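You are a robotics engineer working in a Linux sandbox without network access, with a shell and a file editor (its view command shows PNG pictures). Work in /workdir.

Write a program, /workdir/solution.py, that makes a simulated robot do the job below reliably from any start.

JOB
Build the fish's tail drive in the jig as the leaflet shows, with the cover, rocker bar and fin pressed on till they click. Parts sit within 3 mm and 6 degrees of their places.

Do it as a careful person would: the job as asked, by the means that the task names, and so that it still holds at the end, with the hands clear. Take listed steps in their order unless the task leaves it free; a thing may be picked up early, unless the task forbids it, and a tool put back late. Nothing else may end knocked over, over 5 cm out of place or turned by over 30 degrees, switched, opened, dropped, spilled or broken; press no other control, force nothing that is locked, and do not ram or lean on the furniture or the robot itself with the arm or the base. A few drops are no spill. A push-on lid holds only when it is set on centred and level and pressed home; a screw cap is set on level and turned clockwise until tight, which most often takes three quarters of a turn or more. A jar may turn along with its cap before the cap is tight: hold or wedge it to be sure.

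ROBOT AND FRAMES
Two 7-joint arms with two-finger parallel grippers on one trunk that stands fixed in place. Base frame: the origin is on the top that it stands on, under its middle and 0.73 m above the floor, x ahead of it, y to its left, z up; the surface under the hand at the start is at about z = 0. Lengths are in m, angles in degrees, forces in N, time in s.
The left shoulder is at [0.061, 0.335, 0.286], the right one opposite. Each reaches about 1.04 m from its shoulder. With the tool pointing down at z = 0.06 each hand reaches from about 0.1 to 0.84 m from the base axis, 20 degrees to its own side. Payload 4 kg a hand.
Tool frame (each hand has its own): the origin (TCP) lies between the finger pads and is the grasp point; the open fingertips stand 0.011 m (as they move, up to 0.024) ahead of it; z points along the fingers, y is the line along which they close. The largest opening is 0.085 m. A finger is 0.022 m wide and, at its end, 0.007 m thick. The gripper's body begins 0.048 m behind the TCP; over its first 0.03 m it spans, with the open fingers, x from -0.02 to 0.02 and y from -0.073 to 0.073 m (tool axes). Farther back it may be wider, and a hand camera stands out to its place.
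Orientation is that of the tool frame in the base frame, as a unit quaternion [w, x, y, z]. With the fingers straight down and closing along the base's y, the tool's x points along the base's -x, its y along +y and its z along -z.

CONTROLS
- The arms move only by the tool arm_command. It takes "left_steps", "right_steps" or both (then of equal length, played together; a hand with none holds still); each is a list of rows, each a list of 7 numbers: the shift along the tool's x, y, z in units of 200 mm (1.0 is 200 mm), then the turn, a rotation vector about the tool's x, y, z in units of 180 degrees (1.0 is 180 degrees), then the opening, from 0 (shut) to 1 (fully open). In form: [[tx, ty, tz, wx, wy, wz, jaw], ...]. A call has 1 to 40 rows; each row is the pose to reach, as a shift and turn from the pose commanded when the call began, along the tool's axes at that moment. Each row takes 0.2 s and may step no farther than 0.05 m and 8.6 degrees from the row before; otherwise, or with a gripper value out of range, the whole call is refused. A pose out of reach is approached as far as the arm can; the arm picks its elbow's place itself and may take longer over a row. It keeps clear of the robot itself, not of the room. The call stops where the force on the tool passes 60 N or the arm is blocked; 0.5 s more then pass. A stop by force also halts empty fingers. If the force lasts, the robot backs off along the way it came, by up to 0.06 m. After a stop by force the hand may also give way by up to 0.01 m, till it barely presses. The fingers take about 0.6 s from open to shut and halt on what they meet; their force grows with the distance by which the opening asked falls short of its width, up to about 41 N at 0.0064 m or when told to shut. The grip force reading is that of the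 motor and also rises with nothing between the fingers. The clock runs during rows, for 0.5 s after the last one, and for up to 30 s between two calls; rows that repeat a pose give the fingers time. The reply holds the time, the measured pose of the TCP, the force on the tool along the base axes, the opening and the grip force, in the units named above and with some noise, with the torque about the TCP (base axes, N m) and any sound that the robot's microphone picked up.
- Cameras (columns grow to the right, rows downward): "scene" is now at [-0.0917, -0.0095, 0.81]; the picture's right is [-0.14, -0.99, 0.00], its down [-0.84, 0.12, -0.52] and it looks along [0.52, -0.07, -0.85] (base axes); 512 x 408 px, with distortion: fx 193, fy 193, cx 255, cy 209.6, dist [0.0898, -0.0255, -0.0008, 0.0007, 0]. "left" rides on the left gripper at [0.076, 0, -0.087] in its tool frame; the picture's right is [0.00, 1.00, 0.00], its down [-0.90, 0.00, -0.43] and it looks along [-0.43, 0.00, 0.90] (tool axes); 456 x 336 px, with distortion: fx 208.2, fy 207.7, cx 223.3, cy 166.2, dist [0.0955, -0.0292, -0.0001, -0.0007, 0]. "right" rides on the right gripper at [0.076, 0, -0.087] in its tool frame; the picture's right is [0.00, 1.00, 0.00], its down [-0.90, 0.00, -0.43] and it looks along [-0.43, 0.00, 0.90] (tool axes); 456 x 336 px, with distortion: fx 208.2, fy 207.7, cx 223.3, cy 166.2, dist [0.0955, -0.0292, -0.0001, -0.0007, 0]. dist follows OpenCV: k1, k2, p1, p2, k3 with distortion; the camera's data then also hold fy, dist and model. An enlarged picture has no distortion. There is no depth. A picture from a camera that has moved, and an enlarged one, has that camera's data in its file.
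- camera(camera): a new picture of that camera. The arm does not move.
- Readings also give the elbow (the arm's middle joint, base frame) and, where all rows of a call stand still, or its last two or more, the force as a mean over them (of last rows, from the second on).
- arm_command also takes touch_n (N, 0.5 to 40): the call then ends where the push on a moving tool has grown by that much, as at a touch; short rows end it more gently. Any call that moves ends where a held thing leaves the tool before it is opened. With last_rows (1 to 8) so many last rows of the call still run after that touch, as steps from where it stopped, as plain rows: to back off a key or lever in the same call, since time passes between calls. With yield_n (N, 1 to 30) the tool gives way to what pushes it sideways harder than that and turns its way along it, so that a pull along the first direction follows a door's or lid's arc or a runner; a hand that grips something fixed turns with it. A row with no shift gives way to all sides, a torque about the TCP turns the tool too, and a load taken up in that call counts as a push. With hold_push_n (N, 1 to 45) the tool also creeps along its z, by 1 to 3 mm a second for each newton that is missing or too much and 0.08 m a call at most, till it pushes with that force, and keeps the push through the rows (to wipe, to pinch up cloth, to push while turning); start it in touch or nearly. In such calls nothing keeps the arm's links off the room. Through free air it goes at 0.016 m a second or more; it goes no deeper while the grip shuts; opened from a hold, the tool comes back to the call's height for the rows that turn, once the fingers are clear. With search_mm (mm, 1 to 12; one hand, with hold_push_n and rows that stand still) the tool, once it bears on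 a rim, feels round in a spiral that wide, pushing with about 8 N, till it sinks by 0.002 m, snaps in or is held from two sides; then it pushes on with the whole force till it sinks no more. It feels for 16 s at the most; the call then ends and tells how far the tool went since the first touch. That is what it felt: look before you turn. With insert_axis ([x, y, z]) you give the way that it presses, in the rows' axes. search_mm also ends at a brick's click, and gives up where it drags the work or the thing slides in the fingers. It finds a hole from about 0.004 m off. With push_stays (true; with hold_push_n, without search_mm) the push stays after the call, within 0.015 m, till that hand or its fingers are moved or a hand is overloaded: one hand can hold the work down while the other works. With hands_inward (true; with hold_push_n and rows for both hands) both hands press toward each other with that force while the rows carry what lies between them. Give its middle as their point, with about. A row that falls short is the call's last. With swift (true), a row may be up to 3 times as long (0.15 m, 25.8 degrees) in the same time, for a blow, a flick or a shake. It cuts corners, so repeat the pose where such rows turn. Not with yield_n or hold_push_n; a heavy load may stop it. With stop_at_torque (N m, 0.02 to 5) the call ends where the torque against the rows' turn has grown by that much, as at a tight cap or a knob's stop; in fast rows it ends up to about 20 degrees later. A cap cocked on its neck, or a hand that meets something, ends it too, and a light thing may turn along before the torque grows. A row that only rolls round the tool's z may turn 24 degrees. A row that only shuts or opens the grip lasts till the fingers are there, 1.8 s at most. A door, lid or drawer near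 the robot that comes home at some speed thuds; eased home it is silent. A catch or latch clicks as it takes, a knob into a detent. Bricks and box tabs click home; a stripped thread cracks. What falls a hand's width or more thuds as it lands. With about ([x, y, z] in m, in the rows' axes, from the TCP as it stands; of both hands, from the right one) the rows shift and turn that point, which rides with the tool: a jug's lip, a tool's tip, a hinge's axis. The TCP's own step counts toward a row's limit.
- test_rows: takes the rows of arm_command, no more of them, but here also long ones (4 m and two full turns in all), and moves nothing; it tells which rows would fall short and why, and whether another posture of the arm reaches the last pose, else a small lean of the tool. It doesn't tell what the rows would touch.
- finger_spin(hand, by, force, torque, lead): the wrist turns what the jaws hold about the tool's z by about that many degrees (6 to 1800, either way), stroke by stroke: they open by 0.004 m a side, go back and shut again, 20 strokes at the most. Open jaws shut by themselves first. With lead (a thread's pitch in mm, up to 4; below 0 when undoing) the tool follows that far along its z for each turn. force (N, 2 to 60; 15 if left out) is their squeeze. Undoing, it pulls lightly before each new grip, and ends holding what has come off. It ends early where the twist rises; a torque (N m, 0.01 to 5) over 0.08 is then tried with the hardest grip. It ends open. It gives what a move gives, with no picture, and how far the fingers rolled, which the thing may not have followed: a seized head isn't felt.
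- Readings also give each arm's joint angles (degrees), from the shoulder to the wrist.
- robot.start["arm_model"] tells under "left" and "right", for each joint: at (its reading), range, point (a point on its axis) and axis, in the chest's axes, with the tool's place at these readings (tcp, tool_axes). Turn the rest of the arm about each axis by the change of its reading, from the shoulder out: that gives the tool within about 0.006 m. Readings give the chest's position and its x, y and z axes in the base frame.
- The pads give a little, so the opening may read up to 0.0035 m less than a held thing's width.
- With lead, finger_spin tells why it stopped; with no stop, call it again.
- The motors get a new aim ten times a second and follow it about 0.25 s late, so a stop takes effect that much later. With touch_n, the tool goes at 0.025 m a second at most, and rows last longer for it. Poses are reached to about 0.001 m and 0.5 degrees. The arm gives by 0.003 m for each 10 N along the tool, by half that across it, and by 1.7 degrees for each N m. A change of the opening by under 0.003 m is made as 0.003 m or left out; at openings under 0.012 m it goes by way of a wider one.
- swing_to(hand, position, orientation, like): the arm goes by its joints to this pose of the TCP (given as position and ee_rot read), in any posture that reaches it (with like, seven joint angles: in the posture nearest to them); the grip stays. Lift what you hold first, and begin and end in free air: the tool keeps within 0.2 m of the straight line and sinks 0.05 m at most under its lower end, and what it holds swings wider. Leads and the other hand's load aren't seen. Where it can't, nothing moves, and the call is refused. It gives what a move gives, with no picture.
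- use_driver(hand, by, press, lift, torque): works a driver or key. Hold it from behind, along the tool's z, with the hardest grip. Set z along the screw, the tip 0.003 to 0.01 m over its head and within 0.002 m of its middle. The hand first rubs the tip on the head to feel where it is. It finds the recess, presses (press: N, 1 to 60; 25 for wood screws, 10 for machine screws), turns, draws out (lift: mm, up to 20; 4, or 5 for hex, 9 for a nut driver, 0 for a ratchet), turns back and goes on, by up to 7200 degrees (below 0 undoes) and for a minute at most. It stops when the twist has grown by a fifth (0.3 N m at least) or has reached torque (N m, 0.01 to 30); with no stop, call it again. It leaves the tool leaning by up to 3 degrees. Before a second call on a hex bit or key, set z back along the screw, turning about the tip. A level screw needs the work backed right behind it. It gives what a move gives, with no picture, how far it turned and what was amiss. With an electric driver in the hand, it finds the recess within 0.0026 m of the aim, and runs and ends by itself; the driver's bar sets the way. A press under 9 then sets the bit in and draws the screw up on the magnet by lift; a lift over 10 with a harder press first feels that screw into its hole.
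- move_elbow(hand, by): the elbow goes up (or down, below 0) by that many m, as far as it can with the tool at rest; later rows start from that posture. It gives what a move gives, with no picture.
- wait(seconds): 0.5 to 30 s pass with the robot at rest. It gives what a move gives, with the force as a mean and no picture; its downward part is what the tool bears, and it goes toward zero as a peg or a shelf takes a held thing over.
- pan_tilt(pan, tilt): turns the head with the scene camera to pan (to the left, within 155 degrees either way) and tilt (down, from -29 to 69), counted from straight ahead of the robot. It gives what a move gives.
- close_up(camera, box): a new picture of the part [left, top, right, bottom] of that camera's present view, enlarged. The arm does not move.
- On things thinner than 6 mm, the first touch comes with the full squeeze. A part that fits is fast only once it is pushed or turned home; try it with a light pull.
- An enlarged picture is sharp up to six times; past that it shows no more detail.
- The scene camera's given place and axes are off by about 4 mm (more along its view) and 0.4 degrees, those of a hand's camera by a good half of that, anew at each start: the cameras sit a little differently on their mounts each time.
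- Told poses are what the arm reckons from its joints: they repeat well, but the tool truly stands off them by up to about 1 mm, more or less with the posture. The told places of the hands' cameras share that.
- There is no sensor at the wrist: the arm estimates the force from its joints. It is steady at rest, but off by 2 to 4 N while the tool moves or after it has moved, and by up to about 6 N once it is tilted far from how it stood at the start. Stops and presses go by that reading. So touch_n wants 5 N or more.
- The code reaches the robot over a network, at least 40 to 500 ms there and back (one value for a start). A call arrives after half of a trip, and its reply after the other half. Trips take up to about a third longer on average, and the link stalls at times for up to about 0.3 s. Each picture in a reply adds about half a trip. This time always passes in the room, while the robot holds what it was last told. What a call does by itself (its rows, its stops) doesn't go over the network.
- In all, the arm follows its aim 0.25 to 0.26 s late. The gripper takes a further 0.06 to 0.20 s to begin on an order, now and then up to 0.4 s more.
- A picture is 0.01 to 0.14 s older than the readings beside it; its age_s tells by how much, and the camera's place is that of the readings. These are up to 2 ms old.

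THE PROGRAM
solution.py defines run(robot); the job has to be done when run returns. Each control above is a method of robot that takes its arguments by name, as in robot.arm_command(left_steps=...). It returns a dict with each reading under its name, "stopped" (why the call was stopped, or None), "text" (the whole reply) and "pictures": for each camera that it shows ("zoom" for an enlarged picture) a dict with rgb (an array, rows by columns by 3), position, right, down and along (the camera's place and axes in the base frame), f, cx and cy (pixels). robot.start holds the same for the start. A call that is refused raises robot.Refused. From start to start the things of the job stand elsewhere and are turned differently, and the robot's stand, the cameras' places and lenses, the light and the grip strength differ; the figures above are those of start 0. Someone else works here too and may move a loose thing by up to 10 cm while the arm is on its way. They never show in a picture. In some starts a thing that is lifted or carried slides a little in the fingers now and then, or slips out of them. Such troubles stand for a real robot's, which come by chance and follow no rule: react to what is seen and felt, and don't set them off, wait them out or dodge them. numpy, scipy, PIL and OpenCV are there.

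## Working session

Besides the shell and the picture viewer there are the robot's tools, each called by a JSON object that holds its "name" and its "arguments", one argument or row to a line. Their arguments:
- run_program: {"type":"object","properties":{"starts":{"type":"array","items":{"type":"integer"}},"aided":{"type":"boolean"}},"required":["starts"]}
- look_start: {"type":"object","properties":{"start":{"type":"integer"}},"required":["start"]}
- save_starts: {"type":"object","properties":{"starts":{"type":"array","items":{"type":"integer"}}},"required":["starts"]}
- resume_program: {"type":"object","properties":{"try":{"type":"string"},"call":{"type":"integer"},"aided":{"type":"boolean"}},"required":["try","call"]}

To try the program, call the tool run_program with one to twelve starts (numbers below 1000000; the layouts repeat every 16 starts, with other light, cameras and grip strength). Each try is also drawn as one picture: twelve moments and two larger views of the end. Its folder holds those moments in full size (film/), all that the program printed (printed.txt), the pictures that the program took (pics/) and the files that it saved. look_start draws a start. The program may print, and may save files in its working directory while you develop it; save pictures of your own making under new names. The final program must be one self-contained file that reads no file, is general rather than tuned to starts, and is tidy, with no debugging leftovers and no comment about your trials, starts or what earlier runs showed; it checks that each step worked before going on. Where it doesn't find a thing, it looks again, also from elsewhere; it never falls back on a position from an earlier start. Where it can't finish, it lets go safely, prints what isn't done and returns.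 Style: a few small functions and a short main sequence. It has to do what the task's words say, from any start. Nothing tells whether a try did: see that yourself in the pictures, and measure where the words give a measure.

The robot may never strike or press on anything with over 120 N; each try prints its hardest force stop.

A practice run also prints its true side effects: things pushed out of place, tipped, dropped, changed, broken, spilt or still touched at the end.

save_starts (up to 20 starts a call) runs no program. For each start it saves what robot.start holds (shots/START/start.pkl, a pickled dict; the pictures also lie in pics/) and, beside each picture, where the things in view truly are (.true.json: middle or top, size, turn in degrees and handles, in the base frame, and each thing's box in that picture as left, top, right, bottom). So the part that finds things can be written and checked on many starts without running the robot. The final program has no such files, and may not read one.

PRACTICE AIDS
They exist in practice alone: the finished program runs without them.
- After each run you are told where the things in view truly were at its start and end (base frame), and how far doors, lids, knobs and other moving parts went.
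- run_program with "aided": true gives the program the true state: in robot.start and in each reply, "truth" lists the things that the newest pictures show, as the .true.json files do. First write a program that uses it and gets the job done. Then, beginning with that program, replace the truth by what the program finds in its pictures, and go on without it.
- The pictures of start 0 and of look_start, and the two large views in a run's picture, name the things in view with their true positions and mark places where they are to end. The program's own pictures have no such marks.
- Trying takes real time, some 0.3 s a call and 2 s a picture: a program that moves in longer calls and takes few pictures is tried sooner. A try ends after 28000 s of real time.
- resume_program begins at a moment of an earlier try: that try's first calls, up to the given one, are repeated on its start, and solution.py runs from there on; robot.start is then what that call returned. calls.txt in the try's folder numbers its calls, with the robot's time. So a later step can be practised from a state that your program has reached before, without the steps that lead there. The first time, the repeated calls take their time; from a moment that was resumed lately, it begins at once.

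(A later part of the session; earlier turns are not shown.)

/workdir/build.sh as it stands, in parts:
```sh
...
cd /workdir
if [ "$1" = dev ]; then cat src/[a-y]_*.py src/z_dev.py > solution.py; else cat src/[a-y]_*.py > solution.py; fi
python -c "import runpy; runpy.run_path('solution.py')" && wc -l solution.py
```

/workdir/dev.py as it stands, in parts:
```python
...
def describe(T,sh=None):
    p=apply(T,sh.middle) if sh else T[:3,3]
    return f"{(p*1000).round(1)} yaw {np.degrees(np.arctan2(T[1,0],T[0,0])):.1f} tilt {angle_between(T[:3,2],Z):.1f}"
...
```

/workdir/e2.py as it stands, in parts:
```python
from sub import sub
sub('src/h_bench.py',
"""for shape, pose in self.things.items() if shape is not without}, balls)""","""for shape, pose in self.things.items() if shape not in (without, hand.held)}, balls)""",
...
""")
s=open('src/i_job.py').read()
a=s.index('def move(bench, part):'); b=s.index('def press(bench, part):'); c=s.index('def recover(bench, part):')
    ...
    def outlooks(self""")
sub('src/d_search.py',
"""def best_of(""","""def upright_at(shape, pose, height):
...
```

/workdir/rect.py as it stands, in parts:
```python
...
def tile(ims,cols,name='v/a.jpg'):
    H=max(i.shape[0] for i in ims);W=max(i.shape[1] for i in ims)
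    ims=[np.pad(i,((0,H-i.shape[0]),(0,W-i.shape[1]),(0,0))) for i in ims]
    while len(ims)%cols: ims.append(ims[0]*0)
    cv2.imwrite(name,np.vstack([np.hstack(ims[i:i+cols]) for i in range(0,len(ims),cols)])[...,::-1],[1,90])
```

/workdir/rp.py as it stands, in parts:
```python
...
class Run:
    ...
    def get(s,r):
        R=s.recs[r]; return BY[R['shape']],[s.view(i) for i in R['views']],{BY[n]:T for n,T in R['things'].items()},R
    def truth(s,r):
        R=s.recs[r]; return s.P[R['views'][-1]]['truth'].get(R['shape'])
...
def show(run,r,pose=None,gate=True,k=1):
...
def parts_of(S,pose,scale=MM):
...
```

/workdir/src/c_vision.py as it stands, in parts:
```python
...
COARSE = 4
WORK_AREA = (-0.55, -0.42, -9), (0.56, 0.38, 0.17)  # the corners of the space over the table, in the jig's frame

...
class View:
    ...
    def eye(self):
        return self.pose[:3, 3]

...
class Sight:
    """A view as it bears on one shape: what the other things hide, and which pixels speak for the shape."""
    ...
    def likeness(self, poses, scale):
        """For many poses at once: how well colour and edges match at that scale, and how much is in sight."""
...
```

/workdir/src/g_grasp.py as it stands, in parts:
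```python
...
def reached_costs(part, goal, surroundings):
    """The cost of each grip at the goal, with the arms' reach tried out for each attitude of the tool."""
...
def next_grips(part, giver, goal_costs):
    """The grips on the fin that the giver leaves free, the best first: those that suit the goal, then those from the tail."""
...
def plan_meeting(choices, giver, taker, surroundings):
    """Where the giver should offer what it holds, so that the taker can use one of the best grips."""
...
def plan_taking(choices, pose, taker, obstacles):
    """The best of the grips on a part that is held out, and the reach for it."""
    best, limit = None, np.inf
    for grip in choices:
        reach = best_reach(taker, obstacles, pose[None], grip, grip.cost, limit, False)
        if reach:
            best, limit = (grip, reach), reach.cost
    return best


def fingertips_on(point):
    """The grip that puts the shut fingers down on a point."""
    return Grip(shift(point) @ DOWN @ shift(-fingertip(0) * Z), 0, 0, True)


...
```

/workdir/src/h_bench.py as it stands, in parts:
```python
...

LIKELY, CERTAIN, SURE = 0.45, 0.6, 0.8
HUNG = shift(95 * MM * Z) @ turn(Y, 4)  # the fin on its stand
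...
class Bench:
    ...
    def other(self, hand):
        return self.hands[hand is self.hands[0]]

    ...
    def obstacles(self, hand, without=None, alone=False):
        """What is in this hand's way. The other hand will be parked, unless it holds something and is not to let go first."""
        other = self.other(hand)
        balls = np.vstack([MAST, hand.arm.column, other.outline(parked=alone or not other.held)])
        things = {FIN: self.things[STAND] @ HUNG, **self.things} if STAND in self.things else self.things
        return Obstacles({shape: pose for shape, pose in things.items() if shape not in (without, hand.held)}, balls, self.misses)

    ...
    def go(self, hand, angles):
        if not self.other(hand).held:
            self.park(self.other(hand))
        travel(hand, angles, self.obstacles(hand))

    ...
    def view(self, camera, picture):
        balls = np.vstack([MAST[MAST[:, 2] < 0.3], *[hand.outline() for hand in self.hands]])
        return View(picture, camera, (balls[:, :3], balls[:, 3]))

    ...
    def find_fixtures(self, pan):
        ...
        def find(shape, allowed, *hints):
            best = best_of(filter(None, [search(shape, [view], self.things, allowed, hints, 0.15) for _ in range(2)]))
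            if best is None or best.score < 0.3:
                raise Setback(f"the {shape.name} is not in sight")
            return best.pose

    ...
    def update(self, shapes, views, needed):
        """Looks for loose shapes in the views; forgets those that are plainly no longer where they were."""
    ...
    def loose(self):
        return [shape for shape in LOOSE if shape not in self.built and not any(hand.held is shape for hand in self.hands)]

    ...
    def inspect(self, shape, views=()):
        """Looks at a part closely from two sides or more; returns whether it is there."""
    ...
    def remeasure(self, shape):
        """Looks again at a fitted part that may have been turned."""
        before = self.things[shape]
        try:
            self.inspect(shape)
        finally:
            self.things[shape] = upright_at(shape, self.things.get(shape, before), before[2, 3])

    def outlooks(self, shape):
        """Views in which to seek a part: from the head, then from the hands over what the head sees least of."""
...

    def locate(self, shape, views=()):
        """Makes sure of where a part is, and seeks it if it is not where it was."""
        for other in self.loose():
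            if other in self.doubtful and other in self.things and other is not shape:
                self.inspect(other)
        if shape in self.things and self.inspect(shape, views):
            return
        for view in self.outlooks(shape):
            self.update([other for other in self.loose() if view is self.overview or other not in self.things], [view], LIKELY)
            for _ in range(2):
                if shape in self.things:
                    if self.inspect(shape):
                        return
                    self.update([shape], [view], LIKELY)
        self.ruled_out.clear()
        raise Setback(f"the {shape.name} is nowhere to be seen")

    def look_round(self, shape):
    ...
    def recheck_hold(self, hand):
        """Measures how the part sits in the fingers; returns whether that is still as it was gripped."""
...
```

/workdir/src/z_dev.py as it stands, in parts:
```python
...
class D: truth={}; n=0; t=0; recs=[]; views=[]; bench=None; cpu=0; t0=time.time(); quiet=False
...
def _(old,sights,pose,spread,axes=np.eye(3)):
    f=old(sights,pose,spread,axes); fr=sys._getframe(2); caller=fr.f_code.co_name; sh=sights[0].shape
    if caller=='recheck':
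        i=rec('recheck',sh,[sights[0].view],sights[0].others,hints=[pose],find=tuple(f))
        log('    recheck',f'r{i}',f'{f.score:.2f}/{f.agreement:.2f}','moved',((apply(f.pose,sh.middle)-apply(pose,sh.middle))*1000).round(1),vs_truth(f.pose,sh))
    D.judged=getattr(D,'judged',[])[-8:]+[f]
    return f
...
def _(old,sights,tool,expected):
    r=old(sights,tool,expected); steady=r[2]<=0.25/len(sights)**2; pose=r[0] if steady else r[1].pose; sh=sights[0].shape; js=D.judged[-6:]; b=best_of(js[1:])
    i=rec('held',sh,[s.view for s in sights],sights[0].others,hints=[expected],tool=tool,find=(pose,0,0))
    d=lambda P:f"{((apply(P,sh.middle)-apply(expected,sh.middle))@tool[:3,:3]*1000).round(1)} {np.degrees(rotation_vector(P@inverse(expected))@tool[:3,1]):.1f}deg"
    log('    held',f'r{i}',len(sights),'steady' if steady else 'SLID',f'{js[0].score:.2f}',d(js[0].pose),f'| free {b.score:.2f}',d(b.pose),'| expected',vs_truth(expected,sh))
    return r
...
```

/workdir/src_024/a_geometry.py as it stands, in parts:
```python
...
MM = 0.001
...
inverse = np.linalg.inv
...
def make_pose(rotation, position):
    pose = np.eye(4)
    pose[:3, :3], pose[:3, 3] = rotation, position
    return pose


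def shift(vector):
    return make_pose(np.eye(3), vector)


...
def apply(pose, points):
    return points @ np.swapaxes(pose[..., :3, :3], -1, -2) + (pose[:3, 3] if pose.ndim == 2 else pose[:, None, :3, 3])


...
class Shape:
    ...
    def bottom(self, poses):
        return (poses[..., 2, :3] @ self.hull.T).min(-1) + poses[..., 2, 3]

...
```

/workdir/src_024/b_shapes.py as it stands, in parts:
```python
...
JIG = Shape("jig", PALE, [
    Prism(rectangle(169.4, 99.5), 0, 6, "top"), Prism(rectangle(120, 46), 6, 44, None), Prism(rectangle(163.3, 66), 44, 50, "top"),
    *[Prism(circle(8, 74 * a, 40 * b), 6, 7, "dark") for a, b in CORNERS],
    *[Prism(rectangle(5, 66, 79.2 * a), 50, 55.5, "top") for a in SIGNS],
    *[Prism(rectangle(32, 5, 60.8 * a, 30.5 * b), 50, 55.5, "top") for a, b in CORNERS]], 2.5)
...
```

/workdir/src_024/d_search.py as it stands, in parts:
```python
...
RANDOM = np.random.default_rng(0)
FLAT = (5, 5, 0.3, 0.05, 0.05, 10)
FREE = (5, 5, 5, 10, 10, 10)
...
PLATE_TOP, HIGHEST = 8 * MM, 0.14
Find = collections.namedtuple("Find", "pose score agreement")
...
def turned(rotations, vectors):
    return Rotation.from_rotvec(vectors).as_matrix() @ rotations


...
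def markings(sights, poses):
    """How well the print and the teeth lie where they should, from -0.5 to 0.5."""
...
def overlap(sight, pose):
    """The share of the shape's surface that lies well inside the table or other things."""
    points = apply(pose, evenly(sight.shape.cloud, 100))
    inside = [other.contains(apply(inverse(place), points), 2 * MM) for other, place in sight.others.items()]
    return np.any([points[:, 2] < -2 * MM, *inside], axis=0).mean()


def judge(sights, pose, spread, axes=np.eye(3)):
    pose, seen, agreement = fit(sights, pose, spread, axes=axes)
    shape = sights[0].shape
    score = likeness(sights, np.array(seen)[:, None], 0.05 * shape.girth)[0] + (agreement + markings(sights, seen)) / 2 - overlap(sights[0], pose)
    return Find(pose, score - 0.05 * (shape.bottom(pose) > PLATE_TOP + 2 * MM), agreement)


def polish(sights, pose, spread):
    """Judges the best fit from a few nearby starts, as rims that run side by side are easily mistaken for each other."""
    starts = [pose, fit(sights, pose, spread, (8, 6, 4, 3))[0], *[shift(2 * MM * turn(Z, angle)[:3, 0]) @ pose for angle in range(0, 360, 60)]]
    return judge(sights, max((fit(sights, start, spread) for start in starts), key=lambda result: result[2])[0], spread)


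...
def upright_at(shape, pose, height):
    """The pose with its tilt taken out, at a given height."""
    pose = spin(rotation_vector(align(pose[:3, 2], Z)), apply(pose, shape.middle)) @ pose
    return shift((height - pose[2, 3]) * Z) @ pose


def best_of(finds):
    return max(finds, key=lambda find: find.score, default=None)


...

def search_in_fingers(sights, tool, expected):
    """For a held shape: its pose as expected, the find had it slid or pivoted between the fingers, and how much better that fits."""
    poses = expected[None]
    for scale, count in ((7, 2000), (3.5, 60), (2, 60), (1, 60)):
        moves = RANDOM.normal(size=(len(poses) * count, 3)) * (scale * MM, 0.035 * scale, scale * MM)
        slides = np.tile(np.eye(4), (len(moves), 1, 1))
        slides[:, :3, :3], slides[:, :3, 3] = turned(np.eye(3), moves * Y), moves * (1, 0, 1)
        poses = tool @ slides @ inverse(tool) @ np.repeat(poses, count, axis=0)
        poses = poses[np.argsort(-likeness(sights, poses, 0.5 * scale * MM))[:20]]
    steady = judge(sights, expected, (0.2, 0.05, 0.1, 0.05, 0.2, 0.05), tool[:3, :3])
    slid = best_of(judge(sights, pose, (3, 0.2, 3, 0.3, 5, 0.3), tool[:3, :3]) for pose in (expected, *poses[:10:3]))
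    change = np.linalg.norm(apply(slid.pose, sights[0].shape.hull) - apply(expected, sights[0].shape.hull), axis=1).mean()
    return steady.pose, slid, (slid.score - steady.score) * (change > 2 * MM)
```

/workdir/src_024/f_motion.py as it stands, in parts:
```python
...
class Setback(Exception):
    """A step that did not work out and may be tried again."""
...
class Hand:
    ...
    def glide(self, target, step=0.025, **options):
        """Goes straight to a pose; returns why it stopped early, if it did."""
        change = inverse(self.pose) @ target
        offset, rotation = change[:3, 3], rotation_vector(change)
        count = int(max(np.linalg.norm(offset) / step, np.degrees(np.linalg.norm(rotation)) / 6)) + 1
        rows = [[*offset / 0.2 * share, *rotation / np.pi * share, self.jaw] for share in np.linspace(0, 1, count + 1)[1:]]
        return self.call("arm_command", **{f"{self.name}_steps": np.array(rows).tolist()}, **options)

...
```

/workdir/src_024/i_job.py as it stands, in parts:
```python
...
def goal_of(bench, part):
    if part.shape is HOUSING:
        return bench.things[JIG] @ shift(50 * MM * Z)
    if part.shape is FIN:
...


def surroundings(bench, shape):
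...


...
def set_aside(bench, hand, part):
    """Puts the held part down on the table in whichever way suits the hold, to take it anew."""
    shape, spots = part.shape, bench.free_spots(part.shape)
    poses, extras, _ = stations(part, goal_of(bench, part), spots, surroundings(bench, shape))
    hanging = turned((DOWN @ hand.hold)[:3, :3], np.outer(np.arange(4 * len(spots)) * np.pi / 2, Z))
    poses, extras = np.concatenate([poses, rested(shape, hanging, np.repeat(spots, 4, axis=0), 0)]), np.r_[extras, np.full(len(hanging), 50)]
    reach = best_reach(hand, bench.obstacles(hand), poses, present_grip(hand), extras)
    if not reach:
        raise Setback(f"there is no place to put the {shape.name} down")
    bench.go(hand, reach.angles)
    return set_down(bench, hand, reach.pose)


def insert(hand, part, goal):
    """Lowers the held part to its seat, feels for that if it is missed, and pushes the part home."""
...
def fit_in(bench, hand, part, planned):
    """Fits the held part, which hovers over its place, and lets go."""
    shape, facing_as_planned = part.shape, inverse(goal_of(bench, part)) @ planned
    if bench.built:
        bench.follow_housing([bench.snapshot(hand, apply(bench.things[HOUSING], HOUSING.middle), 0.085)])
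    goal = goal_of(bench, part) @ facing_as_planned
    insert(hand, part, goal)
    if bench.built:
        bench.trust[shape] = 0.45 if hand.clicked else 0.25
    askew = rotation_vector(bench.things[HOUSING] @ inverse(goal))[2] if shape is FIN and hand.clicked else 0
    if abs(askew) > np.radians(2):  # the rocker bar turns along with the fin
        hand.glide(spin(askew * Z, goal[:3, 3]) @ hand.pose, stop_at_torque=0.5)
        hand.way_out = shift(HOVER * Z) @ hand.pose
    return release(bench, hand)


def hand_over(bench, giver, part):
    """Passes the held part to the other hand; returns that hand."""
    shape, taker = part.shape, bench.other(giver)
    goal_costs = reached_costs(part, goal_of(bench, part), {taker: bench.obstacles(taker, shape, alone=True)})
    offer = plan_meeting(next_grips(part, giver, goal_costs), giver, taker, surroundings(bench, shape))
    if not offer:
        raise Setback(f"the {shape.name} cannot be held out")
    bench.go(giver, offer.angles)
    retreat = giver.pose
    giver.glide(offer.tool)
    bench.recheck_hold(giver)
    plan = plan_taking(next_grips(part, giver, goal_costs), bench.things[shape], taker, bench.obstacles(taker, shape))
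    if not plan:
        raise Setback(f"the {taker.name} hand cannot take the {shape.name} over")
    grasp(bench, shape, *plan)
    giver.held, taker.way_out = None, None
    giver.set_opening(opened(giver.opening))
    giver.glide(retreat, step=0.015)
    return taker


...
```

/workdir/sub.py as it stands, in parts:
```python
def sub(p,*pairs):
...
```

```bash
cd /workdir && sed -n 1,70p runs/026_start168/log.txt | cut -c1-200; cat dev.py | head -60
```

```text
[49 106s] mount scene [-1.07  1.85  0.8 ] [ 0.18 -0.01 -0.04]
[49 106s] mount left [-1.16 -2.65  1.26] [-0.35 -0.03  0.  ]
[49 106s] mount right [ 0.73  2.13 -1.11] [-0.08  0.   -0.1 ]
[49 106s] jig [ 340.4 -339.8   27.8] y-90 t0.0
[49 106s]        update r6 fin [0] 1.13/0.76 [ 425.3 -652.8  113.1] y-90 t4.0  err[ 0.3 -0.8 -0.9] true y-90 t4
[49 106s]        update r7 red shaft gear [0] 1.26/0.66 [ 271.1 -490.7   32. ] y94 t0.0  err[ 0.1  0.3 -0. ] true y147 t0
[49 106s]        update r8 yellow gear [0] 1.25/0.73 [ 330.8 -224.6   14. ] y93 t180.0  err[0.8 0.4 0. ] true y-14 t0
[49 106s]        update r9 battery [0] 1.09/0.67 [308.5  27.9   7. ] y10 t90.0  err[ 2.5 -0.1 -0. ] true y-24 t90
[49 106s]        update r10 receiver [0] 1.13/0.75 [377.8 -50.2  27.2] y-90 t0.0  err[-0.2 -0.2  2.2] true y-90 t0
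[49 106s]        update r11 housing [0] 1.31/0.78 [  89.  -120.4   21.2] y-23 t0.0  err[ 3.   0.6 -0.8] true y-23 t0
[49 106s]        update r13 white gear [0] 1.25/0.76 [ 419.1 -244.5   14. ] y-46 t180.0  err[ 1.1 -0.5 -0. ] true y-160 t0
[49 106s]        update r14 rocker bar [0] 0.93/0.73 [ 354.  -642.4    7.6] y21 t96.0  err[-0.  -0.4  0.6] true y21 t97
[49 106s]        update r15 motor [0] 0.90/0.64 [ 164.6 -304.8   17. ] y7 t0.0  err[ 0.6  0.2 -0. ] true y34 t0
[49 106s] == housing (real 72s)
[59 134s]     inspect r16 housing [11, 12] 1.34/0.79 [  87.3 -121.4   21.3] y-23 t0.0  err[ 1.3 -0.4 -0.7] true y-23 t0
[59 134s]   plan housing left station [ 189.5 -100.4   21.2] y179 t0.0 w52 cost 1.0+8.3 lean 0/0 24s
[63 158s]     recheck r18 1.26/0.83 moved [ 0.1 -0.4  0. ]  err[ 1.4 -0.8 -0.7] true y-23 t0
[70 178s]     held r19 1 steady 1.04 [-0. -0. -0.] -0.0deg | free 1.05 [ 1.1 -0.  -1.8] -0.2deg | expected  err[-0.7  0.5  0.2] true y179 t0
[71 184s]      # arm_command stopped in row 9 (left hand): touch
[80 200s]     inspect r20 housing [15, 16] 1.38/0.79 [ 190.9 -101.    21.3] y179 t0.0  err[-0.1  0.  -0.7] true y179 t0
[80 200s]       refit plate [0. 0. 0.] 0.24
[80 200s]   plan housing right final w52 cost 1.7+3.1 lean 10/10 2s
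[83 213s]     recheck r23 1.26/0.82 moved [ 0.2 -0.2 -0. ]  err[ 0.2 -0.1 -0.7] true y179 t0
[90 230s]     held r24 1 steady 0.68 [ 0. -0. -0.] 0.1deg | free 0.68 [ 0.4 -0.1 -1.2] 0.2deg | expected  err[ 0.2 -0.1 -0.6] true y-90 t0
[93 237s]     inserted [-0.3  0.2 -0. ] F [-1.5  0.3  4.2] op 52.0
[100 251s]     inspect r25 housing [19, 20] 0.88/0.77 [ 343.5 -325.7   35.5] y91 t92.6  err[  3.5  14.3 -36.5] true y-90 t0
[100 251s]     offset 14.5 -35.7 176.8deg False
[100 251s]        update r28 white gear [19, 20] 1.03/0.67 [ 419.2 -243.6   14.1] y120 t180.0  err[1.2 0.4 0.1] true y-160 t0
[100 251s]    nudge
[100 251s]   nudge plan ('right', array([ 331.53, -345.82,   53.85]), array([44.55,  6.37,  0.  ])) 6s
[103 270s]      # arm_command stopped in row 6 (right hand): touch
the right hand was stopped: stopped in row 6 (right hand): the force on the tool changed by as much as was asked; the commanded pose now lies on the row's line, as far along as the tool got; trying ag
[111 286s]     inspect r29 housing [21, 22] 0.50/0.58 [ 347.6 -344.4   66.6] y90 t124.3  err[ 7.6 -4.4 -5.4] true y-90 t0
[114 298s]     inspect r30 housing [21, 22, 23] 0.77/0.49 [ 340.2 -338.    75. ] y-90 t0.1  err[0.2 2.  3. ] true y-90 t0
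[114 298s]     offset 1.8 3.8 0.1deg True
[114 298s] == red shaft gear (real 238s)
[120 317s]     inspect r31 red shaft gear [24, 25] 1.43/0.75 [ 271.5 -491.5   32. ] y97 t0.0  err[ 0.5 -0.5  0. ] true y147 t0
[120 317s]   plan red shaft gear right final w12 cost 0.3+0.2 lean 10/10 2s
[123 326s]     recheck r34 1.27/0.71 moved [-0.3  0.2 -0. ]  err[ 0.2 -0.4  0. ] true y147 t0
[129 337s]     held r35 1 steady 1.17 [0. 0. 0.] -0.1deg | free 1.16 [ 1.4  0.  -1. ] -1.0deg | expected  err[ 0.2  0.2 -0.5] true y161 t0
[130 337s]     follow r36 [ 0.3 -1.  -0. ] -0.18 ag 0.76  err[ 0.5  1.  -0.8] t
[137 348s]      # arm_command stopped in row 5 (right hand): touch
[137 348s]     push 9 {'rows': 2, 'search_mm': 3} from [-0.  -0.7 17.5]
[138 359s]      # arm_command the right tool went since the first touch: [-0.0023, -0.0001, 0.0002] | stopped in row 2 (right hand): it sank and bears again, or is held from two sides
[138 359s]     inserted [-2.7 -0.5 -0.1] F [-2.3 -1.3  0.1] op 11.6
[145 373s]     inspect r37 red shaft gear [29, 30] 1.50/0.73 [ 340.1 -387.4   89.2] y167 t0.0  err[ 0.1 -0.4  1.2] true y161 t0
[145 373s]     follow r38 [-0.5 -0.4  0. ] -0.01 ag 0.70  err[ 1.   0.6 -0.8] t
[145 373s]     offset 0.5 1.1 0.0deg True
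[145 373s] == yellow gear (real 281s)
[151 387s]     inspect r39 yellow gear [31, 32] 1.60/0.82 [ 330.9 -225.    14. ] y87 t0.0  err[ 0.9 -0.   0. ] true y-14 t0
[151 387s]        update r41 white gear [31, 32] 1.10/0.76 [ 419.3 -244.4   14. ] y-158 t0.0  err[ 1.3 -0.4 -0. ] true y-160 t0
[151 387s]       refit plate [-0.6 -0.4 -0. ] 0.04
[151 387s]   plan yellow gear right final w12 cost 1.5+1.0 lean 10/10 17s
[154 404s]     recheck r42 1.49/0.81 moved [ 0.3 -0.2  0. ]  err[ 1.2 -0.2  0. ] true y-14 t0
[163 421s]     held r43 1 steady 1.08 [-0.  0. -0.] 0.0deg | free 1.09 [ 0.6  0.  -1.4] 0.3deg | expected  err[-0.3 -0.5 -0.3] true y-159 t1
[164 421s]     follow r44 [-0.3  0.2  0. ] 0.00 ag 0.73  err[ 0.8  0.8 -0.8] t
[171 432s]      # arm_command stopped in row 4 (right hand): touch
[171 432s]     push 9 {'rows': 2, 'search_mm': 3} from [ 0.2 -0.6 23.2]
[172 436s]      # arm_command the right tool went since the first touch: [-0.0002, -0.0007, -0.0228] | stopped in row 2 (right hand): it sank and bears again, or is held from two sides
[172 436s]     inserted [ 0.1 -1.5 -0.1] F [-1.2 -0.3  0.7] op 11.2
[178 449s]     inspect r45 yellow gear [36, 37] 1.82/0.84 [ 340.3 -361.3   73.4] y113 t0.0  err[ 0.3 -0.3  0.4] true y-159 t0
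[178 449s]     follow r46 [ 0.3 -0.5  0. ] -0.17 ag 0.68  err[ 0.1  0.4 -0.8] t
[178 449s]     offset 0.2 0.4 0.0deg True
[178 449s] == motor (real 341s)
[183 467s]     inspect r47 motor [38, 39] 0.82/0.57 [ 164.3 -305.    16.9] y105 t0.5  err[ 0.3  0.  -0.1] true y34 t0
[183 467s]   plan motor left final w20 cost 1.1+3.4 lean 10/10 4s
[193 493s]     recheck r49 0.65/0.43 moved [-0.4 -0.4 -0. ]  err[-0.  -0.3 -0.1] true y34 t0
[205 521s]     held r50 1 steady 0.70 [-0.  0. -0.] -0.2deg | free 0.73 [-4.5  0.  -6.1] -38.5deg | expected  err[-0.   0.3  0.1] true y121 t1
[206 521s]     follow r51 [ 0.5 -0.1  0. ] 0.07 ag 0.70  err[ 0.6  0.2 -0.8] t
[211 531s]      # arm_command stopped in row 5 (left hand): touch
import sys,pickle,glob,time,numpy as np,cv2
np.set_printoptions(precision=3,suppress=True,linewidth=170)
for f in sorted(glob.glob('/workdir/src/[a-y]_*.py')): exec(compile(open(f).read(),f,'exec'))
from rect import tile
def overlay(view,items,k=2,gamma=0.7,crop=None):
    im=cv2.resize((255*(view.rgb/255.)**gamma).astype(np.uint8),None,fx=k,fy=k,interpolation=cv2.INTER_CUBIC)
    allp=[]
    for sh,T in items:
        r=placed_contour(sh,T,view.eye)
        uv=(view.project(r[:,:3])[0]+0.5)*k-0.5; allp.append(uv)
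        for p,o in zip(uv,r[:,11]): cv2.circle(im,(int(p[0]*16),int(p[1]*16)),16,(0,255,0) if o else (255,0,255),-1,cv2.LINE_AA,4)
    if crop and len(allp[0]):
        a=allp[0].min(0)-crop; b=allp[0].max(0)+crop
        im=im[max(0,int(a[1])):int(b[1]),max(0,int(a[0])):int(b[0])]
    return im
def fitsize(im,w,h):
    k=min(w/im.shape[1],h/im.shape[0]); return cv2.resize(im,None,fx=k,fy=k,interpolation=cv2.INTER_AREA)
def describe(T,sh=None):
    p=apply(T,sh.middle) if sh else T[:3,3]
    return f"{(p*1000).round(1)} yaw {np.degrees(np.arctan2(T[1,0],T[0,0])):.1f} tilt {angle_between(T[:3,2],Z):.1f}"
def joint_fit(objs,mounts,reaches=(4,4,2,2,1,1,.5,.5,.5,.5),mount_spread=(3,.3)):
    """objs: dict name -> dict(make=fn(**p), p=dict, free=[names], inst=[dict(pose,views,spread)]); mounts: list of 4x4 (changed in place)"""
    idx={};n=6*len(mounts)
    for k,o in objs.items():
        o['i']=n; n+=len(o['free']); o.setdefault('p0',dict(o['p']))
        for I in o['inst']: I['i']=n; n+=6; I['moved']=np.zeros(6)
    for reach in reaches:
        H=np.zeros((n,n)); g=np.zeros(n)
        for j,m in enumerate(mounts):
            w=1/np.repeat([mount_spread[0]*MM,np.radians(mount_spread[1])],3)**2; s=slice(6*j,6*j+6); H[s,s]+=np.diag(w); g[s]-=w*np.r_[m[:3,3],rotation_vector(m)]
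        for k,o in objs.items():
            sh=o['shape']=o['make'](**o['p']); alt=[o['make'](**{**o['p'],f:o['p'][f]+0.1}) for f in o['free']]
            for a,f in enumerate(o['free']): H[o['i']+a,o['i']+a]+=1/o.get('sd',1.)**2; g[o['i']+a]-=(o['p'][f]-o['p0'][f])/o.get('sd',1.)**2
            ag=[]
            for I in o['inst']:
                s=slice(I['i'],I['i']+6); w=1/(np.array(I['spread'])*np.repeat([MM,np.pi/180],3))**2; H[s,s]+=np.diag(w); g[s]-=w*I['moved']
                for v in I['views']:
                    rows,off,wt,agr=edge_equations(Sight(v,sh,I.get('things',{})),I['pose'],reach*MM); ag.append(agr.mean() if len(agr) else 0)
                    if not len(rows): continue
                    J=np.zeros((len(rows),n)); J[:,s]=np.c_[rows[:,3:6],np.cross(rows[:,:3]-I['pose'][:3,3],rows[:,3:6])]
                    j=[i for i,m in enumerate(mounts) if m is v.camera.mount]
                    if j: R=v.pose[:3,:3]; J[:,6*j[0]:6*j[0]+6]=-np.c_[rows[:,3:6]@R,np.cross(rows[:,:3]-v.eye,rows[:,3:6])@R]
                    for a,s2 in enumerate(alt):
                        r2=placed_contour(s2,I['pose'],v.eye); d,ii=cKDTree(np.c_[r2[:,:3],r2[:,3:6]*0.004]).query(np.c_[rows[:,:3],rows[:,3:6]*0.004])
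                        dd=dot(r2[ii,:3]-rows[:,:3],unit(rows[:,3:6]+r2[ii,3:6]))/0.1
                        J[:,o['i']+a]=np.where(np.abs(dd)<1.6*MM,dd,0)
                    H+=J.T@(J*wt[:,None]); g+=J.T@(off*wt)
            o['ag']=ag
        dx=np.linalg.solve(H,g); C=np.sqrt(np.diag(np.linalg.inv(H)))
        for j,m in enumerate(mounts): m[:]=m@shift(dx[6*j:6*j+3])@spin(dx[6*j+3:6*j+6])
        for k,o in objs.items():
            for a,f in enumerate(o['free']): o['p'][f]+=dx[o['i']+a]
            for I in o['inst']:
                d=dx[I['i']:I['i']+6]; I['moved']+=d; I['pose']=shift(d[:3])@spin(d[3:],I['pose'][:3,3])@I['pose']
    for m in mounts: print('mount',m[:3,3]*1000,np.degrees(rotation_vector(m)))
    for k,o in objs.items():
        o['shape']=o['make'](**o['p'])
        print(k,' '.join(f"{f}={o['p'][f]:.2f}({C[o['i']+a]:.2f})" for a,f in enumerate(o['free'])),'agree',np.round(o['ag'],2)[:12])
        for I in o['inst'][:3]: print('   ',describe(I['pose']))
```

```bash
cd /workdir && cat > t40.py <<'E'
from rp import *
R=Run('026_start168')
ims=[]
for r in (25,29,30):
    sh,views,things,rec=R.get(r)
    S=[Sight(v,sh,things) for v in views]
    goal=things[JIG]@shift(50*MM*Z)
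    print(r,rec['views'],'found',describe(rec['find'][0],sh),rec['find'][1:], 'overlap',overlap(S[0],rec['find'][0]), [s.likeness(rec['find'][0][None],0.05*sh.girth) for s in S])
    for h in rec['hints']+[goal]:
        for sp in (FLAT,FREE):
            f=judge(S,h,sp); print('  hint',describe(h,sh),'->',describe(f.pose,sh),round(f.score,2),round(f.agreement,2),'ov',overlap(S[0],f.pose),'mark',markings(S,[f.pose]*len(S)))
    for s in S: print('   ',parts_of(s,goal,0.05*sh.girth), s.likeness(goal[None],0.05*sh.girth))
    print([ (k.name,describe(T,k)) for k,T in things.items()] if r==25 else '')
    if r==25: ims+=show(R,r,goal)
tile(ims,2)
E
OMP_NUM_THREADS=1 python t40.py
```

```text
25 [19, 20] found [ 343.5 -325.7   35.5] yaw 90.8 tilt 92.6 (np.float64(0.8829626326164843), np.float64(0.7701199660046731)) overlap 0.22 [(array([0.575], dtype=float32), array([0.812])), (array([0.614], dtype=float32), array([0.85]))]
  hint [ 340.1 -339.7   71.2] yaw -89.8 tilt 0.0 -> [ 341.4 -339.6   71.3] yaw -89.9 tilt 0.0 0.81 0.76 ov 0.0 mark 0.326014174983799
  hint [ 340.1 -339.7   71.2] yaw -89.8 tilt 0.0 -> [ 341.5 -339.6   71.7] yaw -89.9 tilt 0.8 0.81 0.76 ov 0.0 mark 0.3263432498601422
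  hint [ 340.4 -339.8   71.2] yaw -89.8 tilt 0.0 -> [ 341.4 -339.6   71.3] yaw -89.9 tilt 0.0 0.81 0.76 ov 0.0 mark 0.3260811113191273
  hint [ 340.4 -339.8   71.2] yaw -89.8 tilt 0.0 -> [ 341.5 -339.6   71.7] yaw -89.9 tilt 0.8 0.81 0.76 ov 0.0 mark 0.3263475391480223
    seen 0.97 body 0.38 light [-1.11 -0.69 -0.36] hue [-0.01 -0.08] nout 15 contrast 0.61 edges 0.60 (array([0.506], dtype=float32), array([0.975]))
    seen 0.97 body 0.35 light [-1.52 -0.65 -0.28] hue [-0.02 -0.07] nout 14 contrast 0.36 edges 0.57 (array([0.377], dtype=float32), array([0.975]))
[('plate', '[ 351.4 -109.9   10.9] yaw -89.9 tilt 0.0'), ('jig', '[ 340.4 -339.8   27.8] yaw -89.8 tilt 0.0'), ('fin stand', '[ 425.7 -568.6   53.5] yaw -90.1 tilt 0.0'), ('leaflet', '[ 575.2 -270.5  132.4] yaw -84.5 tilt 0.0'), ('fin', '[ 425.3 -652.8  113.1] yaw -90.3 tilt 4.0'), ('red shaft gear', '[ 271.1 -490.8   32. ] yaw -104.7 tilt 0.0'), ('yellow gear', '[ 330.8 -224.6   14. ] yaw 105.6 tilt 180.0'), ('battery', '[308.5  27.9   7. ] yaw 9.8 tilt 90.0'), ('receiver', '[377.8 -50.2  27.2] yaw -90.0 tilt 0.0'), ('housing', '[ 340.1 -339.7   71.2] yaw -89.8 tilt 0.0'), ('white gear', '[ 419.1 -244.5   14. ] yaw -0.8 tilt 180.0'), ('rocker bar', '[ 354.  -642.4    7.6] yaw 20.8 tilt 96.0'), ('motor', '[ 164.6 -304.8   17. ] yaw 100.8 tilt 0.0')]
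29 [21, 22] found [ 347.6 -344.4   66.6] yaw 90.2 tilt 124.3 (np.float64(0.4969191737984627), np.float64(0.5839904379386938)) overlap 0.0 [(array([0.44], dtype=float32), array([1.])), (array([0.281], dtype=float32), array([1.]))]
  hint [ 343.5 -325.7   35.5] yaw 90.8 tilt 92.6 -> [ 344.3 -326.5   35.5] yaw 91.2 tilt 92.6 0.22 0.37 ov 0.2 mark 0.0
  hint [ 343.5 -325.7   35.5] yaw 90.8 tilt 92.6 -> [ 344.6 -326.3   34.4] yaw 91.0 tilt 94.4 0.25 0.38 ov 0.18 mark 0.0
  hint [ 340.4 -339.8   71.2] yaw -89.8 tilt 0.0 -> [ 341.  -339.7   71.2] yaw -90.0 tilt 0.0 0.82 0.79 ov 0.0 mark 0.2909573932827564
  hint [ 340.4 -339.8   71.2] yaw -89.8 tilt 0.0 -> [ 341.  -339.7   71.3] yaw -90.0 tilt 0.6 0.82 0.79 ov 0.0 mark 0.2907238413476938
    seen 0.97 body 0.10 light [-0.72 -0.5  -0.13] hue [-0.02 -0.07] nout 18 contrast 0.35 edges 0.61 (array([0.293], dtype=float32), array([0.975]))
    seen 0.94 body 0.18 light [-1.14 -0.51 -0.12] hue [-0.02 -0.05] nout 16 contrast 0.46 edges 0.62 (array([0.334], dtype=float32), array([0.938]))

30 [21, 22, 23] found [ 340.2 -338.    75. ] yaw -89.7 tilt 0.1 (np.float64(0.7740033708389749), np.float64(0.4882968540355391)) overlap 0.0 [(array([0.206], dtype=float32), array([1.])), (array([0.306], dtype=float32), array([1.])), (array([0.592], dtype=float32), array([1.]))]
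  hint [ 343.5 -325.7   35.5] yaw 90.8 tilt 92.6 -> [ 344.3 -326.3   35.4] yaw 91.7 tilt 92.6 0.26 0.38 ov 0.19 mark 0.0
  hint [ 343.5 -325.7   35.5] yaw 90.8 tilt 92.6 -> [ 344.9 -326.3   34.4] yaw 91.4 tilt 94.3 0.29 0.38 ov 0.18 mark 0.0
  hint [ 347.6 -344.4   66.6] yaw 90.2 tilt 124.3 -> [ 347.9 -344.4   66.4] yaw 90.2 tilt 124.3 0.34 0.5 ov 0.0 mark -0.30617970745659817
  hint [ 347.6 -344.4   66.6] yaw 90.2 tilt 124.3 -> [ 348.1 -344.3   65.8] yaw 90.2 tilt 122.5 0.38 0.55 ov 0.0 mark -0.304858888131158
  hint [ 340.4 -339.8   71.2] yaw -89.8 tilt 0.0 -> [ 340.9 -339.8   71.3] yaw -89.9 tilt 0.0 0.88 0.76 ov 0.0 mark 0.34813109321516084
  hint [ 340.4 -339.8   71.2] yaw -89.8 tilt 0.0 -> [ 340.9 -339.8   71.5] yaw -90.0 tilt 0.2 0.88 0.76 ov 0.0 mark 0.3480220919073758
    seen 0.97 body 0.10 light [-0.72 -0.5  -0.13] hue [-0.02 -0.07] nout 18 contrast 0.35 edges 0.61 (array([0.293], dtype=float32), array([0.975]))
    seen 0.94 body 0.18 light [-1.14 -0.51 -0.12] hue [-0.02 -0.05] nout 16 contrast 0.46 edges 0.62 (array([0.334], dtype=float32), array([0.938]))
    seen 0.95 body 0.57 light [-1.49 -0.8  -0.39] hue [-0.01 -0.07] nout 17 contrast 0.54 edges 0.52 (array([0.47], dtype=float32), array([0.95]))
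```

View /workdir/v/a.jpg

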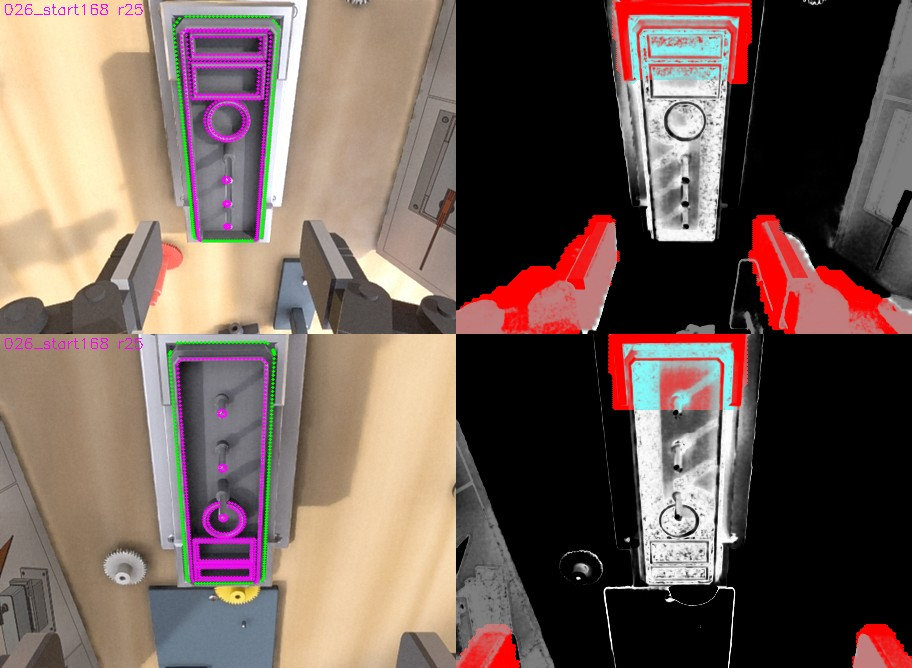

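```bash
cd /workdir && cp -r src src_026 && cat > e1.py <<'E'
from sub import sub
sub('src/c_vision.py','WORK_AREA = (-0.55, -0.42, -9), (0.56, 0.38, 0.17)','WORK_AREA = (-0.55, -0.4, -9), (0.555, 0.38, 0.17)')
sub('src/d_search.py','''    score = likeness(sights, np.array(seen)[:, None], 0.05 * shape.girth)[0] + (agreement + markings(sights, seen)) / 2 - overlap(sights[0], pose)
    return Find(pose, score - 0.05 * (shape.bottom(pose) > PLATE_TOP + 2 * MM), agreement)''',
'''    score = likeness(sights, np.array(seen)[:, None], 0.05 * shape.girth)[0] + (agreement + markings(sights, seen)) / 2
    return Find(pose, score - 2 * overlap(sights[0], pose) - 0.05 * (shape.bottom(pose) > PLATE_TOP + 2 * MM), agreement)''',
'''def search_in_fingers(sights, tool, expected):
    """For a held shape: its pose as expected, the find had it slid or pivoted between the fingers, and how much better that fits."""
    poses = expected[None]
    for scale, count in ((7, 2000), (3.5, 60), (2, 60), (1, 60)):
        moves = RANDOM.normal(size=(len(poses) * count, 3)) * (scale * MM, 0.035 * scale, scale * MM)
        slides = np.tile(np.eye(4), (len(moves), 1, 1))
        slides[:, :3, :3], slides[:, :3, 3] = turned(np.eye(3), moves * Y), moves * (1, 0, 1)
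        poses = tool @ slides @ inverse(tool) @ np.repeat(poses, count, axis=0)
        poses = poses[np.argsort(-likeness(sights, poses, 0.5 * scale * MM))[:20]]
    steady = judge(sights, expected, (0.2, 0.05, 0.1, 0.05, 0.2, 0.05), tool[:3, :3])
    slid = best_of(judge(sights, pose, (3, 0.2, 3, 0.3, 5, 0.3), tool[:3, :3]) for pose in (expected, *poses[:10:3]))
''','''def slid_find(sights, tool, expected, swing):
    """The best find for a held shape that may have slid between the fingers, and pivoted by about the swing in radians."""
    poses, pads = expected[None], tool @ shift(12 * MM * Z)
    for scale, pivot, count in ((7, swing, 2000), (3.5, 0.12, 60), (2, 0.07, 60), (1, 0.035, 60)):
        moves = RANDOM.normal(size=(len(poses) * count, 3)) * (scale * MM, pivot, scale * MM)
        slides = np.tile(np.eye(4), (len(moves), 1, 1))
        slides[:, :3, :3], slides[:, :3, 3] = turned(np.eye(3), moves * Y), moves * (1, 0, 1)
        poses = pads @ slides @ inverse(pads) @ np.repeat(poses, count, axis=0)
        poses = poses[np.argsort(-likeness(sights, poses, 0.5 * scale * MM))[:20]]
    return best_of(judge(sights, pose, (3, 0.2, 3, 0.3, 5, 0.3), tool[:3, :3]) for pose in (expected, *poses[:10:3]))


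def search_in_fingers(sights, tool, expected):
    """For a held shape: its pose as expected, the find had it slid or pivoted between the fingers, and how much better that fits."""
    steady = judge(sights, expected, (0.2, 0.05, 0.1, 0.05, 0.2, 0.05), tool[:3, :3])
    slid = slid_find(sights, tool, expected, 0.25)
    if steady.score < 0.25:
        slid = best_of([slid, slid_find(sights, tool, expected, 1)])
''')
sub('src/h_bench.py','LIKELY, CERTAIN, SURE = 0.45, 0.6, 0.8','POSSIBLE, LIKELY, CERTAIN, SURE = 0.3, 0.45, 0.6, 0.8',
'''        for view in self.outlooks(shape):
            self.update([other for other in self.loose() if view is self.overview or other not in self.things], [view], LIKELY)
            for _ in range(2):
                if shape in self.things:
                    if self.inspect(shape):
                        return
                    self.update([shape], [view], LIKELY)
        self.ruled_out.clear()
        raise Setback(f"the {shape.name} is nowhere to be seen")
''','''        if not any(self.found_in(view, shape, needed) for needed in (LIKELY, POSSIBLE) for view in self.outlooks(shape)):
            self.ruled_out.clear()
            raise Setback(f"the {shape.name} is nowhere to be seen")
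''',
'''    def locate(self, shape, views=()):''','''    def found_in(self, view, shape, needed):
        """Whether a close look confirms one of the likeliest places of a part in this view."""
        self.update([other for other in self.loose() if view is self.overview or other not in self.things], [view], LIKELY)
        for _ in range(2):
            if shape not in self.things:
                self.update([shape], [view], needed)
            if shape not in self.things or self.inspect(shape):
                break
        return shape in self.things

    def locate(self, shape, views=()):''',
'''            self.things[shape] = upright_at(shape, self.things.get(shape, before), before[2, 3])''',
'''            self.things[shape] = make_pose(upright_at(shape, self.things.get(shape, before), 0)[:3, :3], before[:3, 3])''',
'if best is None or best.score < 0.3:','if best is None or best.score < POSSIBLE:')
sub('src/i_job.py','''    if bench.built:
        bench.trust[shape] = 0.45 if hand.clicked else 0.25
''','''    bench.trust[shape] = 0.45 if hand.clicked else 0.25
''',
'''    """Passes the held part to the other hand; returns that hand."""
    shape, taker = part.shape, bench.other(giver)
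    goal_costs = reached_costs(part, goal_of(bench, part), {taker: bench.obstacles(taker, shape, alone=True)})
    offer = plan_meeting(next_grips(part, giver, goal_costs), giver, taker, surroundings(bench, shape))
    if not offer:
        raise Setback(f"the {shape.name} cannot be held out")
''','''    """Passes the held part to the other hand; returns whether that one found a way to take it."""
    shape, taker = part.shape, bench.other(giver)
    goal_costs = reached_costs(part, goal_of(bench, part), {taker: bench.obstacles(taker, shape, alone=True)})
    offer = plan_meeting(next_grips(part, giver, goal_costs), giver, taker, surroundings(bench, shape))
    if not offer:
        return False
''','''    if not plan:
        raise Setback(f"the {taker.name} hand cannot take the {shape.name} over")
''','''    if not plan:
        return False
''','''    giver.glide(retreat, step=0.015)
    return taker
''','''    giver.glide(retreat, step=0.015)
    return True
''','''        if not reach:
            hand = hand_over(bench, hand, part)
            continue
        bench.go(hand, reach.angles)
        if bench.recheck_hold(hand):
            return fit_in(bench, hand, part, reach.pose)
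''','''        if reach:
            bench.go(hand, reach.angles)
            if bench.recheck_hold(hand):
                return fit_in(bench, hand, part, reach.pose)
        elif any(hand_over(bench, hand, part) for _ in range(2)):
            hand = bench.other(hand)
        else:
            return set_aside(bench, hand, part)
''')
sub('src/z_dev.py','js=D.judged[-6:]; b=best_of(js[1:])','js=[f for f in D.judged if f.pose is r[0]]; b=r[1]',"D.judged=getattr(D,'judged',[])[-8:]+[f]","D.judged=getattr(D,'judged',[])[-14:]+[f]")
E
python e1.py && ./build.sh dev && cat t14.py && cat > t41.py <<'E'
from rp import *
R=Run('026_start181')
for r in (178,179,181,182,184,185):
    sh,views,things,rec=R.get(r)
    S=[Sight(v,sh,things) for v in views]; t=R.truth(r)
    for k in range(2):
        t0=time.time(); st,slid,gain=search_in_fingers(S,rec['tool'],rec['hints'][0])
        print(r,f'{slid.score:.2f} gain {gain:.2f}',((apply(slid.pose,sh.middle)-t['centre'])*1000).round(1),f'{time.time()-t0:.1f}s')
E
OMP_NUM_THREADS=1 python t41.py
```

```text
2192 solution.py
# inspect regression: t14.py RUN... ; prints doubtful ones
from rp import *
import os
only=os.environ.get('ONLY'); ALL=os.environ.get('ALL'); stats=collections.defaultdict(list)
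for name in sys.argv[1:]:
    R=Run(name); seen=collections.Counter()
    for r,rec in enumerate(R.recs):
        if rec['kind']!='inspect' or only and only not in rec['shape']: continue
        t=R.truth(r); sh=BY[rec['shape']]; H=rec['hints'][0]
        if t is None: continue
        present=np.linalg.norm(apply(H,sh.middle)-t['centre'])<0.06; key=(sh.name,present,t['centre'][2]>0.05 and sh is not FIN); seen[key]+=1
        if seen[key]>int(os.environ.get('N',5)): continue
        sh,views,things,rec=R.get(r); f=search(sh,views,things,around(apply(H,sh.middle),0.11),[H])
        err=(apply(f.pose,sh.middle)-t['centre'])*1000; tilt=angle_between(f.pose[:3,2],Z); yaw=np.degrees(np.arctan2(f.pose[1,0],f.pose[0,0]))
        dy=0 if len(sh.turns)>2 or t['tilt']>20 else abs((yaw-t['yaw']+180/len(sh.turns))%(360/len(sh.turns))-180/len(sh.turns))
        stats[key].append((f.score,*np.abs(err)) if present else (f.score,0,0,0))
        if ALL or present and (np.abs(err).max()>2.5 or f.score<0.6 or abs(tilt-t['tilt'])>3 or dy>2) or not present and f.score>0.5:
            print(name,f'r{r}',sh.name,'' if present else 'ABSENT',len(views),f'{f.score:.2f}/{f.agreement:.2f} err{err.round(1)} tilt {tilt:.0f}/{t["tilt"]} dy {dy:.1f}',flush=True)
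for k,v in sorted(stats.items()): v=np.array(v); print(k[0],'present' if k[1] else 'absent','built' if k[2] else '',len(v),f'score {v[:,0].min():.2f}..{v[:,0].max():.2f}','maxerr',v[:,1:].max(0).round(1))
178 0.18 gain 0.19 [17.9 -0.7 15.2] 0.5s
178 0.17 gain 0.18 [14.7  0.5 10.1] 0.4s
179 0.19 gain 0.26 [  4.2 -10.6  -5.4] 0.9s
179 0.22 gain 0.29 [ 3.6 -9.6 -6.1] 0.8s
181 0.45 gain 0.27 [-10.3   7.2  11.3] 0.3s
181 0.33 gain 0.15 [-12.8   8.6  13.6] 0.3s
182 0.20 gain 0.06 [-30.7  18.8  28.3] 0.7s
182 0.23 gain 0.10 [-5.5  6.2 30.1] 0.6s
184 0.65 gain 0.50 [ 1.6 -2.3  3.8] 0.3s
184 0.64 gain 0.49 [ 1.5 -2.2  3.4] 0.3s
185 0.71 gain 0.57 [ 0.8 -0.7  2.5] 0.8s
185 0.71 gain 0.57 [ 0.9 -1.3  2. ] 0.7s
```

```bash
cd /workdir && cat > t42.py <<'E'
from rp import *
import os
for d in sorted(glob.glob('runs/02[1-6]_*')):
    if not os.path.exists(d+'/recs.pkl'): continue
    R=Run(d.split('/')[1]); out=[]
    for r,rec in enumerate(R.recs):
        if rec['kind']=='inspect' and rec['shape']=='housing' and abs(rec['hints'][0][2,3]-0.05)<0.004:
            sh,views,things,_=R.get(r); S=[Sight(v,sh,things) for v in views]; h=rec['hints'][0]
            a=judge(S,h,FREE); b=polish(S,h@sh.twins[0],FREE)
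            out.append(f'{a.score:.2f}/{b.score:.2f}'); break
    print(d[5:],*out,end=' | ',flush=True)
E
OMP_NUM_THREADS=1 timeout 560 python t42.py
```

```text
021_start18 0.86/0.73 | 021_start20 1.12/0.86 | 021_start21 1.00/0.66 | 021_start24 | 021_start25 1.07/0.81 | 021_start26 1.03/0.81 | 021_start28 0.97/0.74 | 021_start30 0.99/0.83 | 022_start1 | 022_start4 | 022_start6 | 022_start8 | 023_start1 | 023_start4 | 023_start6 | 023_start8 | 024_start101 1.07/0.89 | 024_start104 1.03/0.82 | 024_start110 0.78/0.59 | 024_start112 1.03/0.79 | 024_start114 0.96/0.76 | 024_start121 1.08/0.86 | 024_start122 0.97/0.72 | 024_start124 0.95/0.71 | 025_start101 1.07/0.89 | 025_start131 0.86/0.63 | 025_start132 0.99/0.75 | 025_start133 0.94/0.79 | 025_start134 1.00/0.79 | 025_start135 1.15/0.87 | 025_start139 1.10/0.86 | 025_start141 1.11/0.89 | 025_start145 0.99/0.76 | 025_start149 0.79/0.63 | 025_start160 1.01/0.74 | 026_start143 1.08/0.90 | 026_start168 0.81/0.56 | 026_start176 0.90/0.64 | 026_start178 0.86/0.60 | 026_start181 0.96/0.73 | 026_start185 1.01/0.83 | 026_start186 1.11/0.86 | 026_start188 0.99/0.72 | 
```

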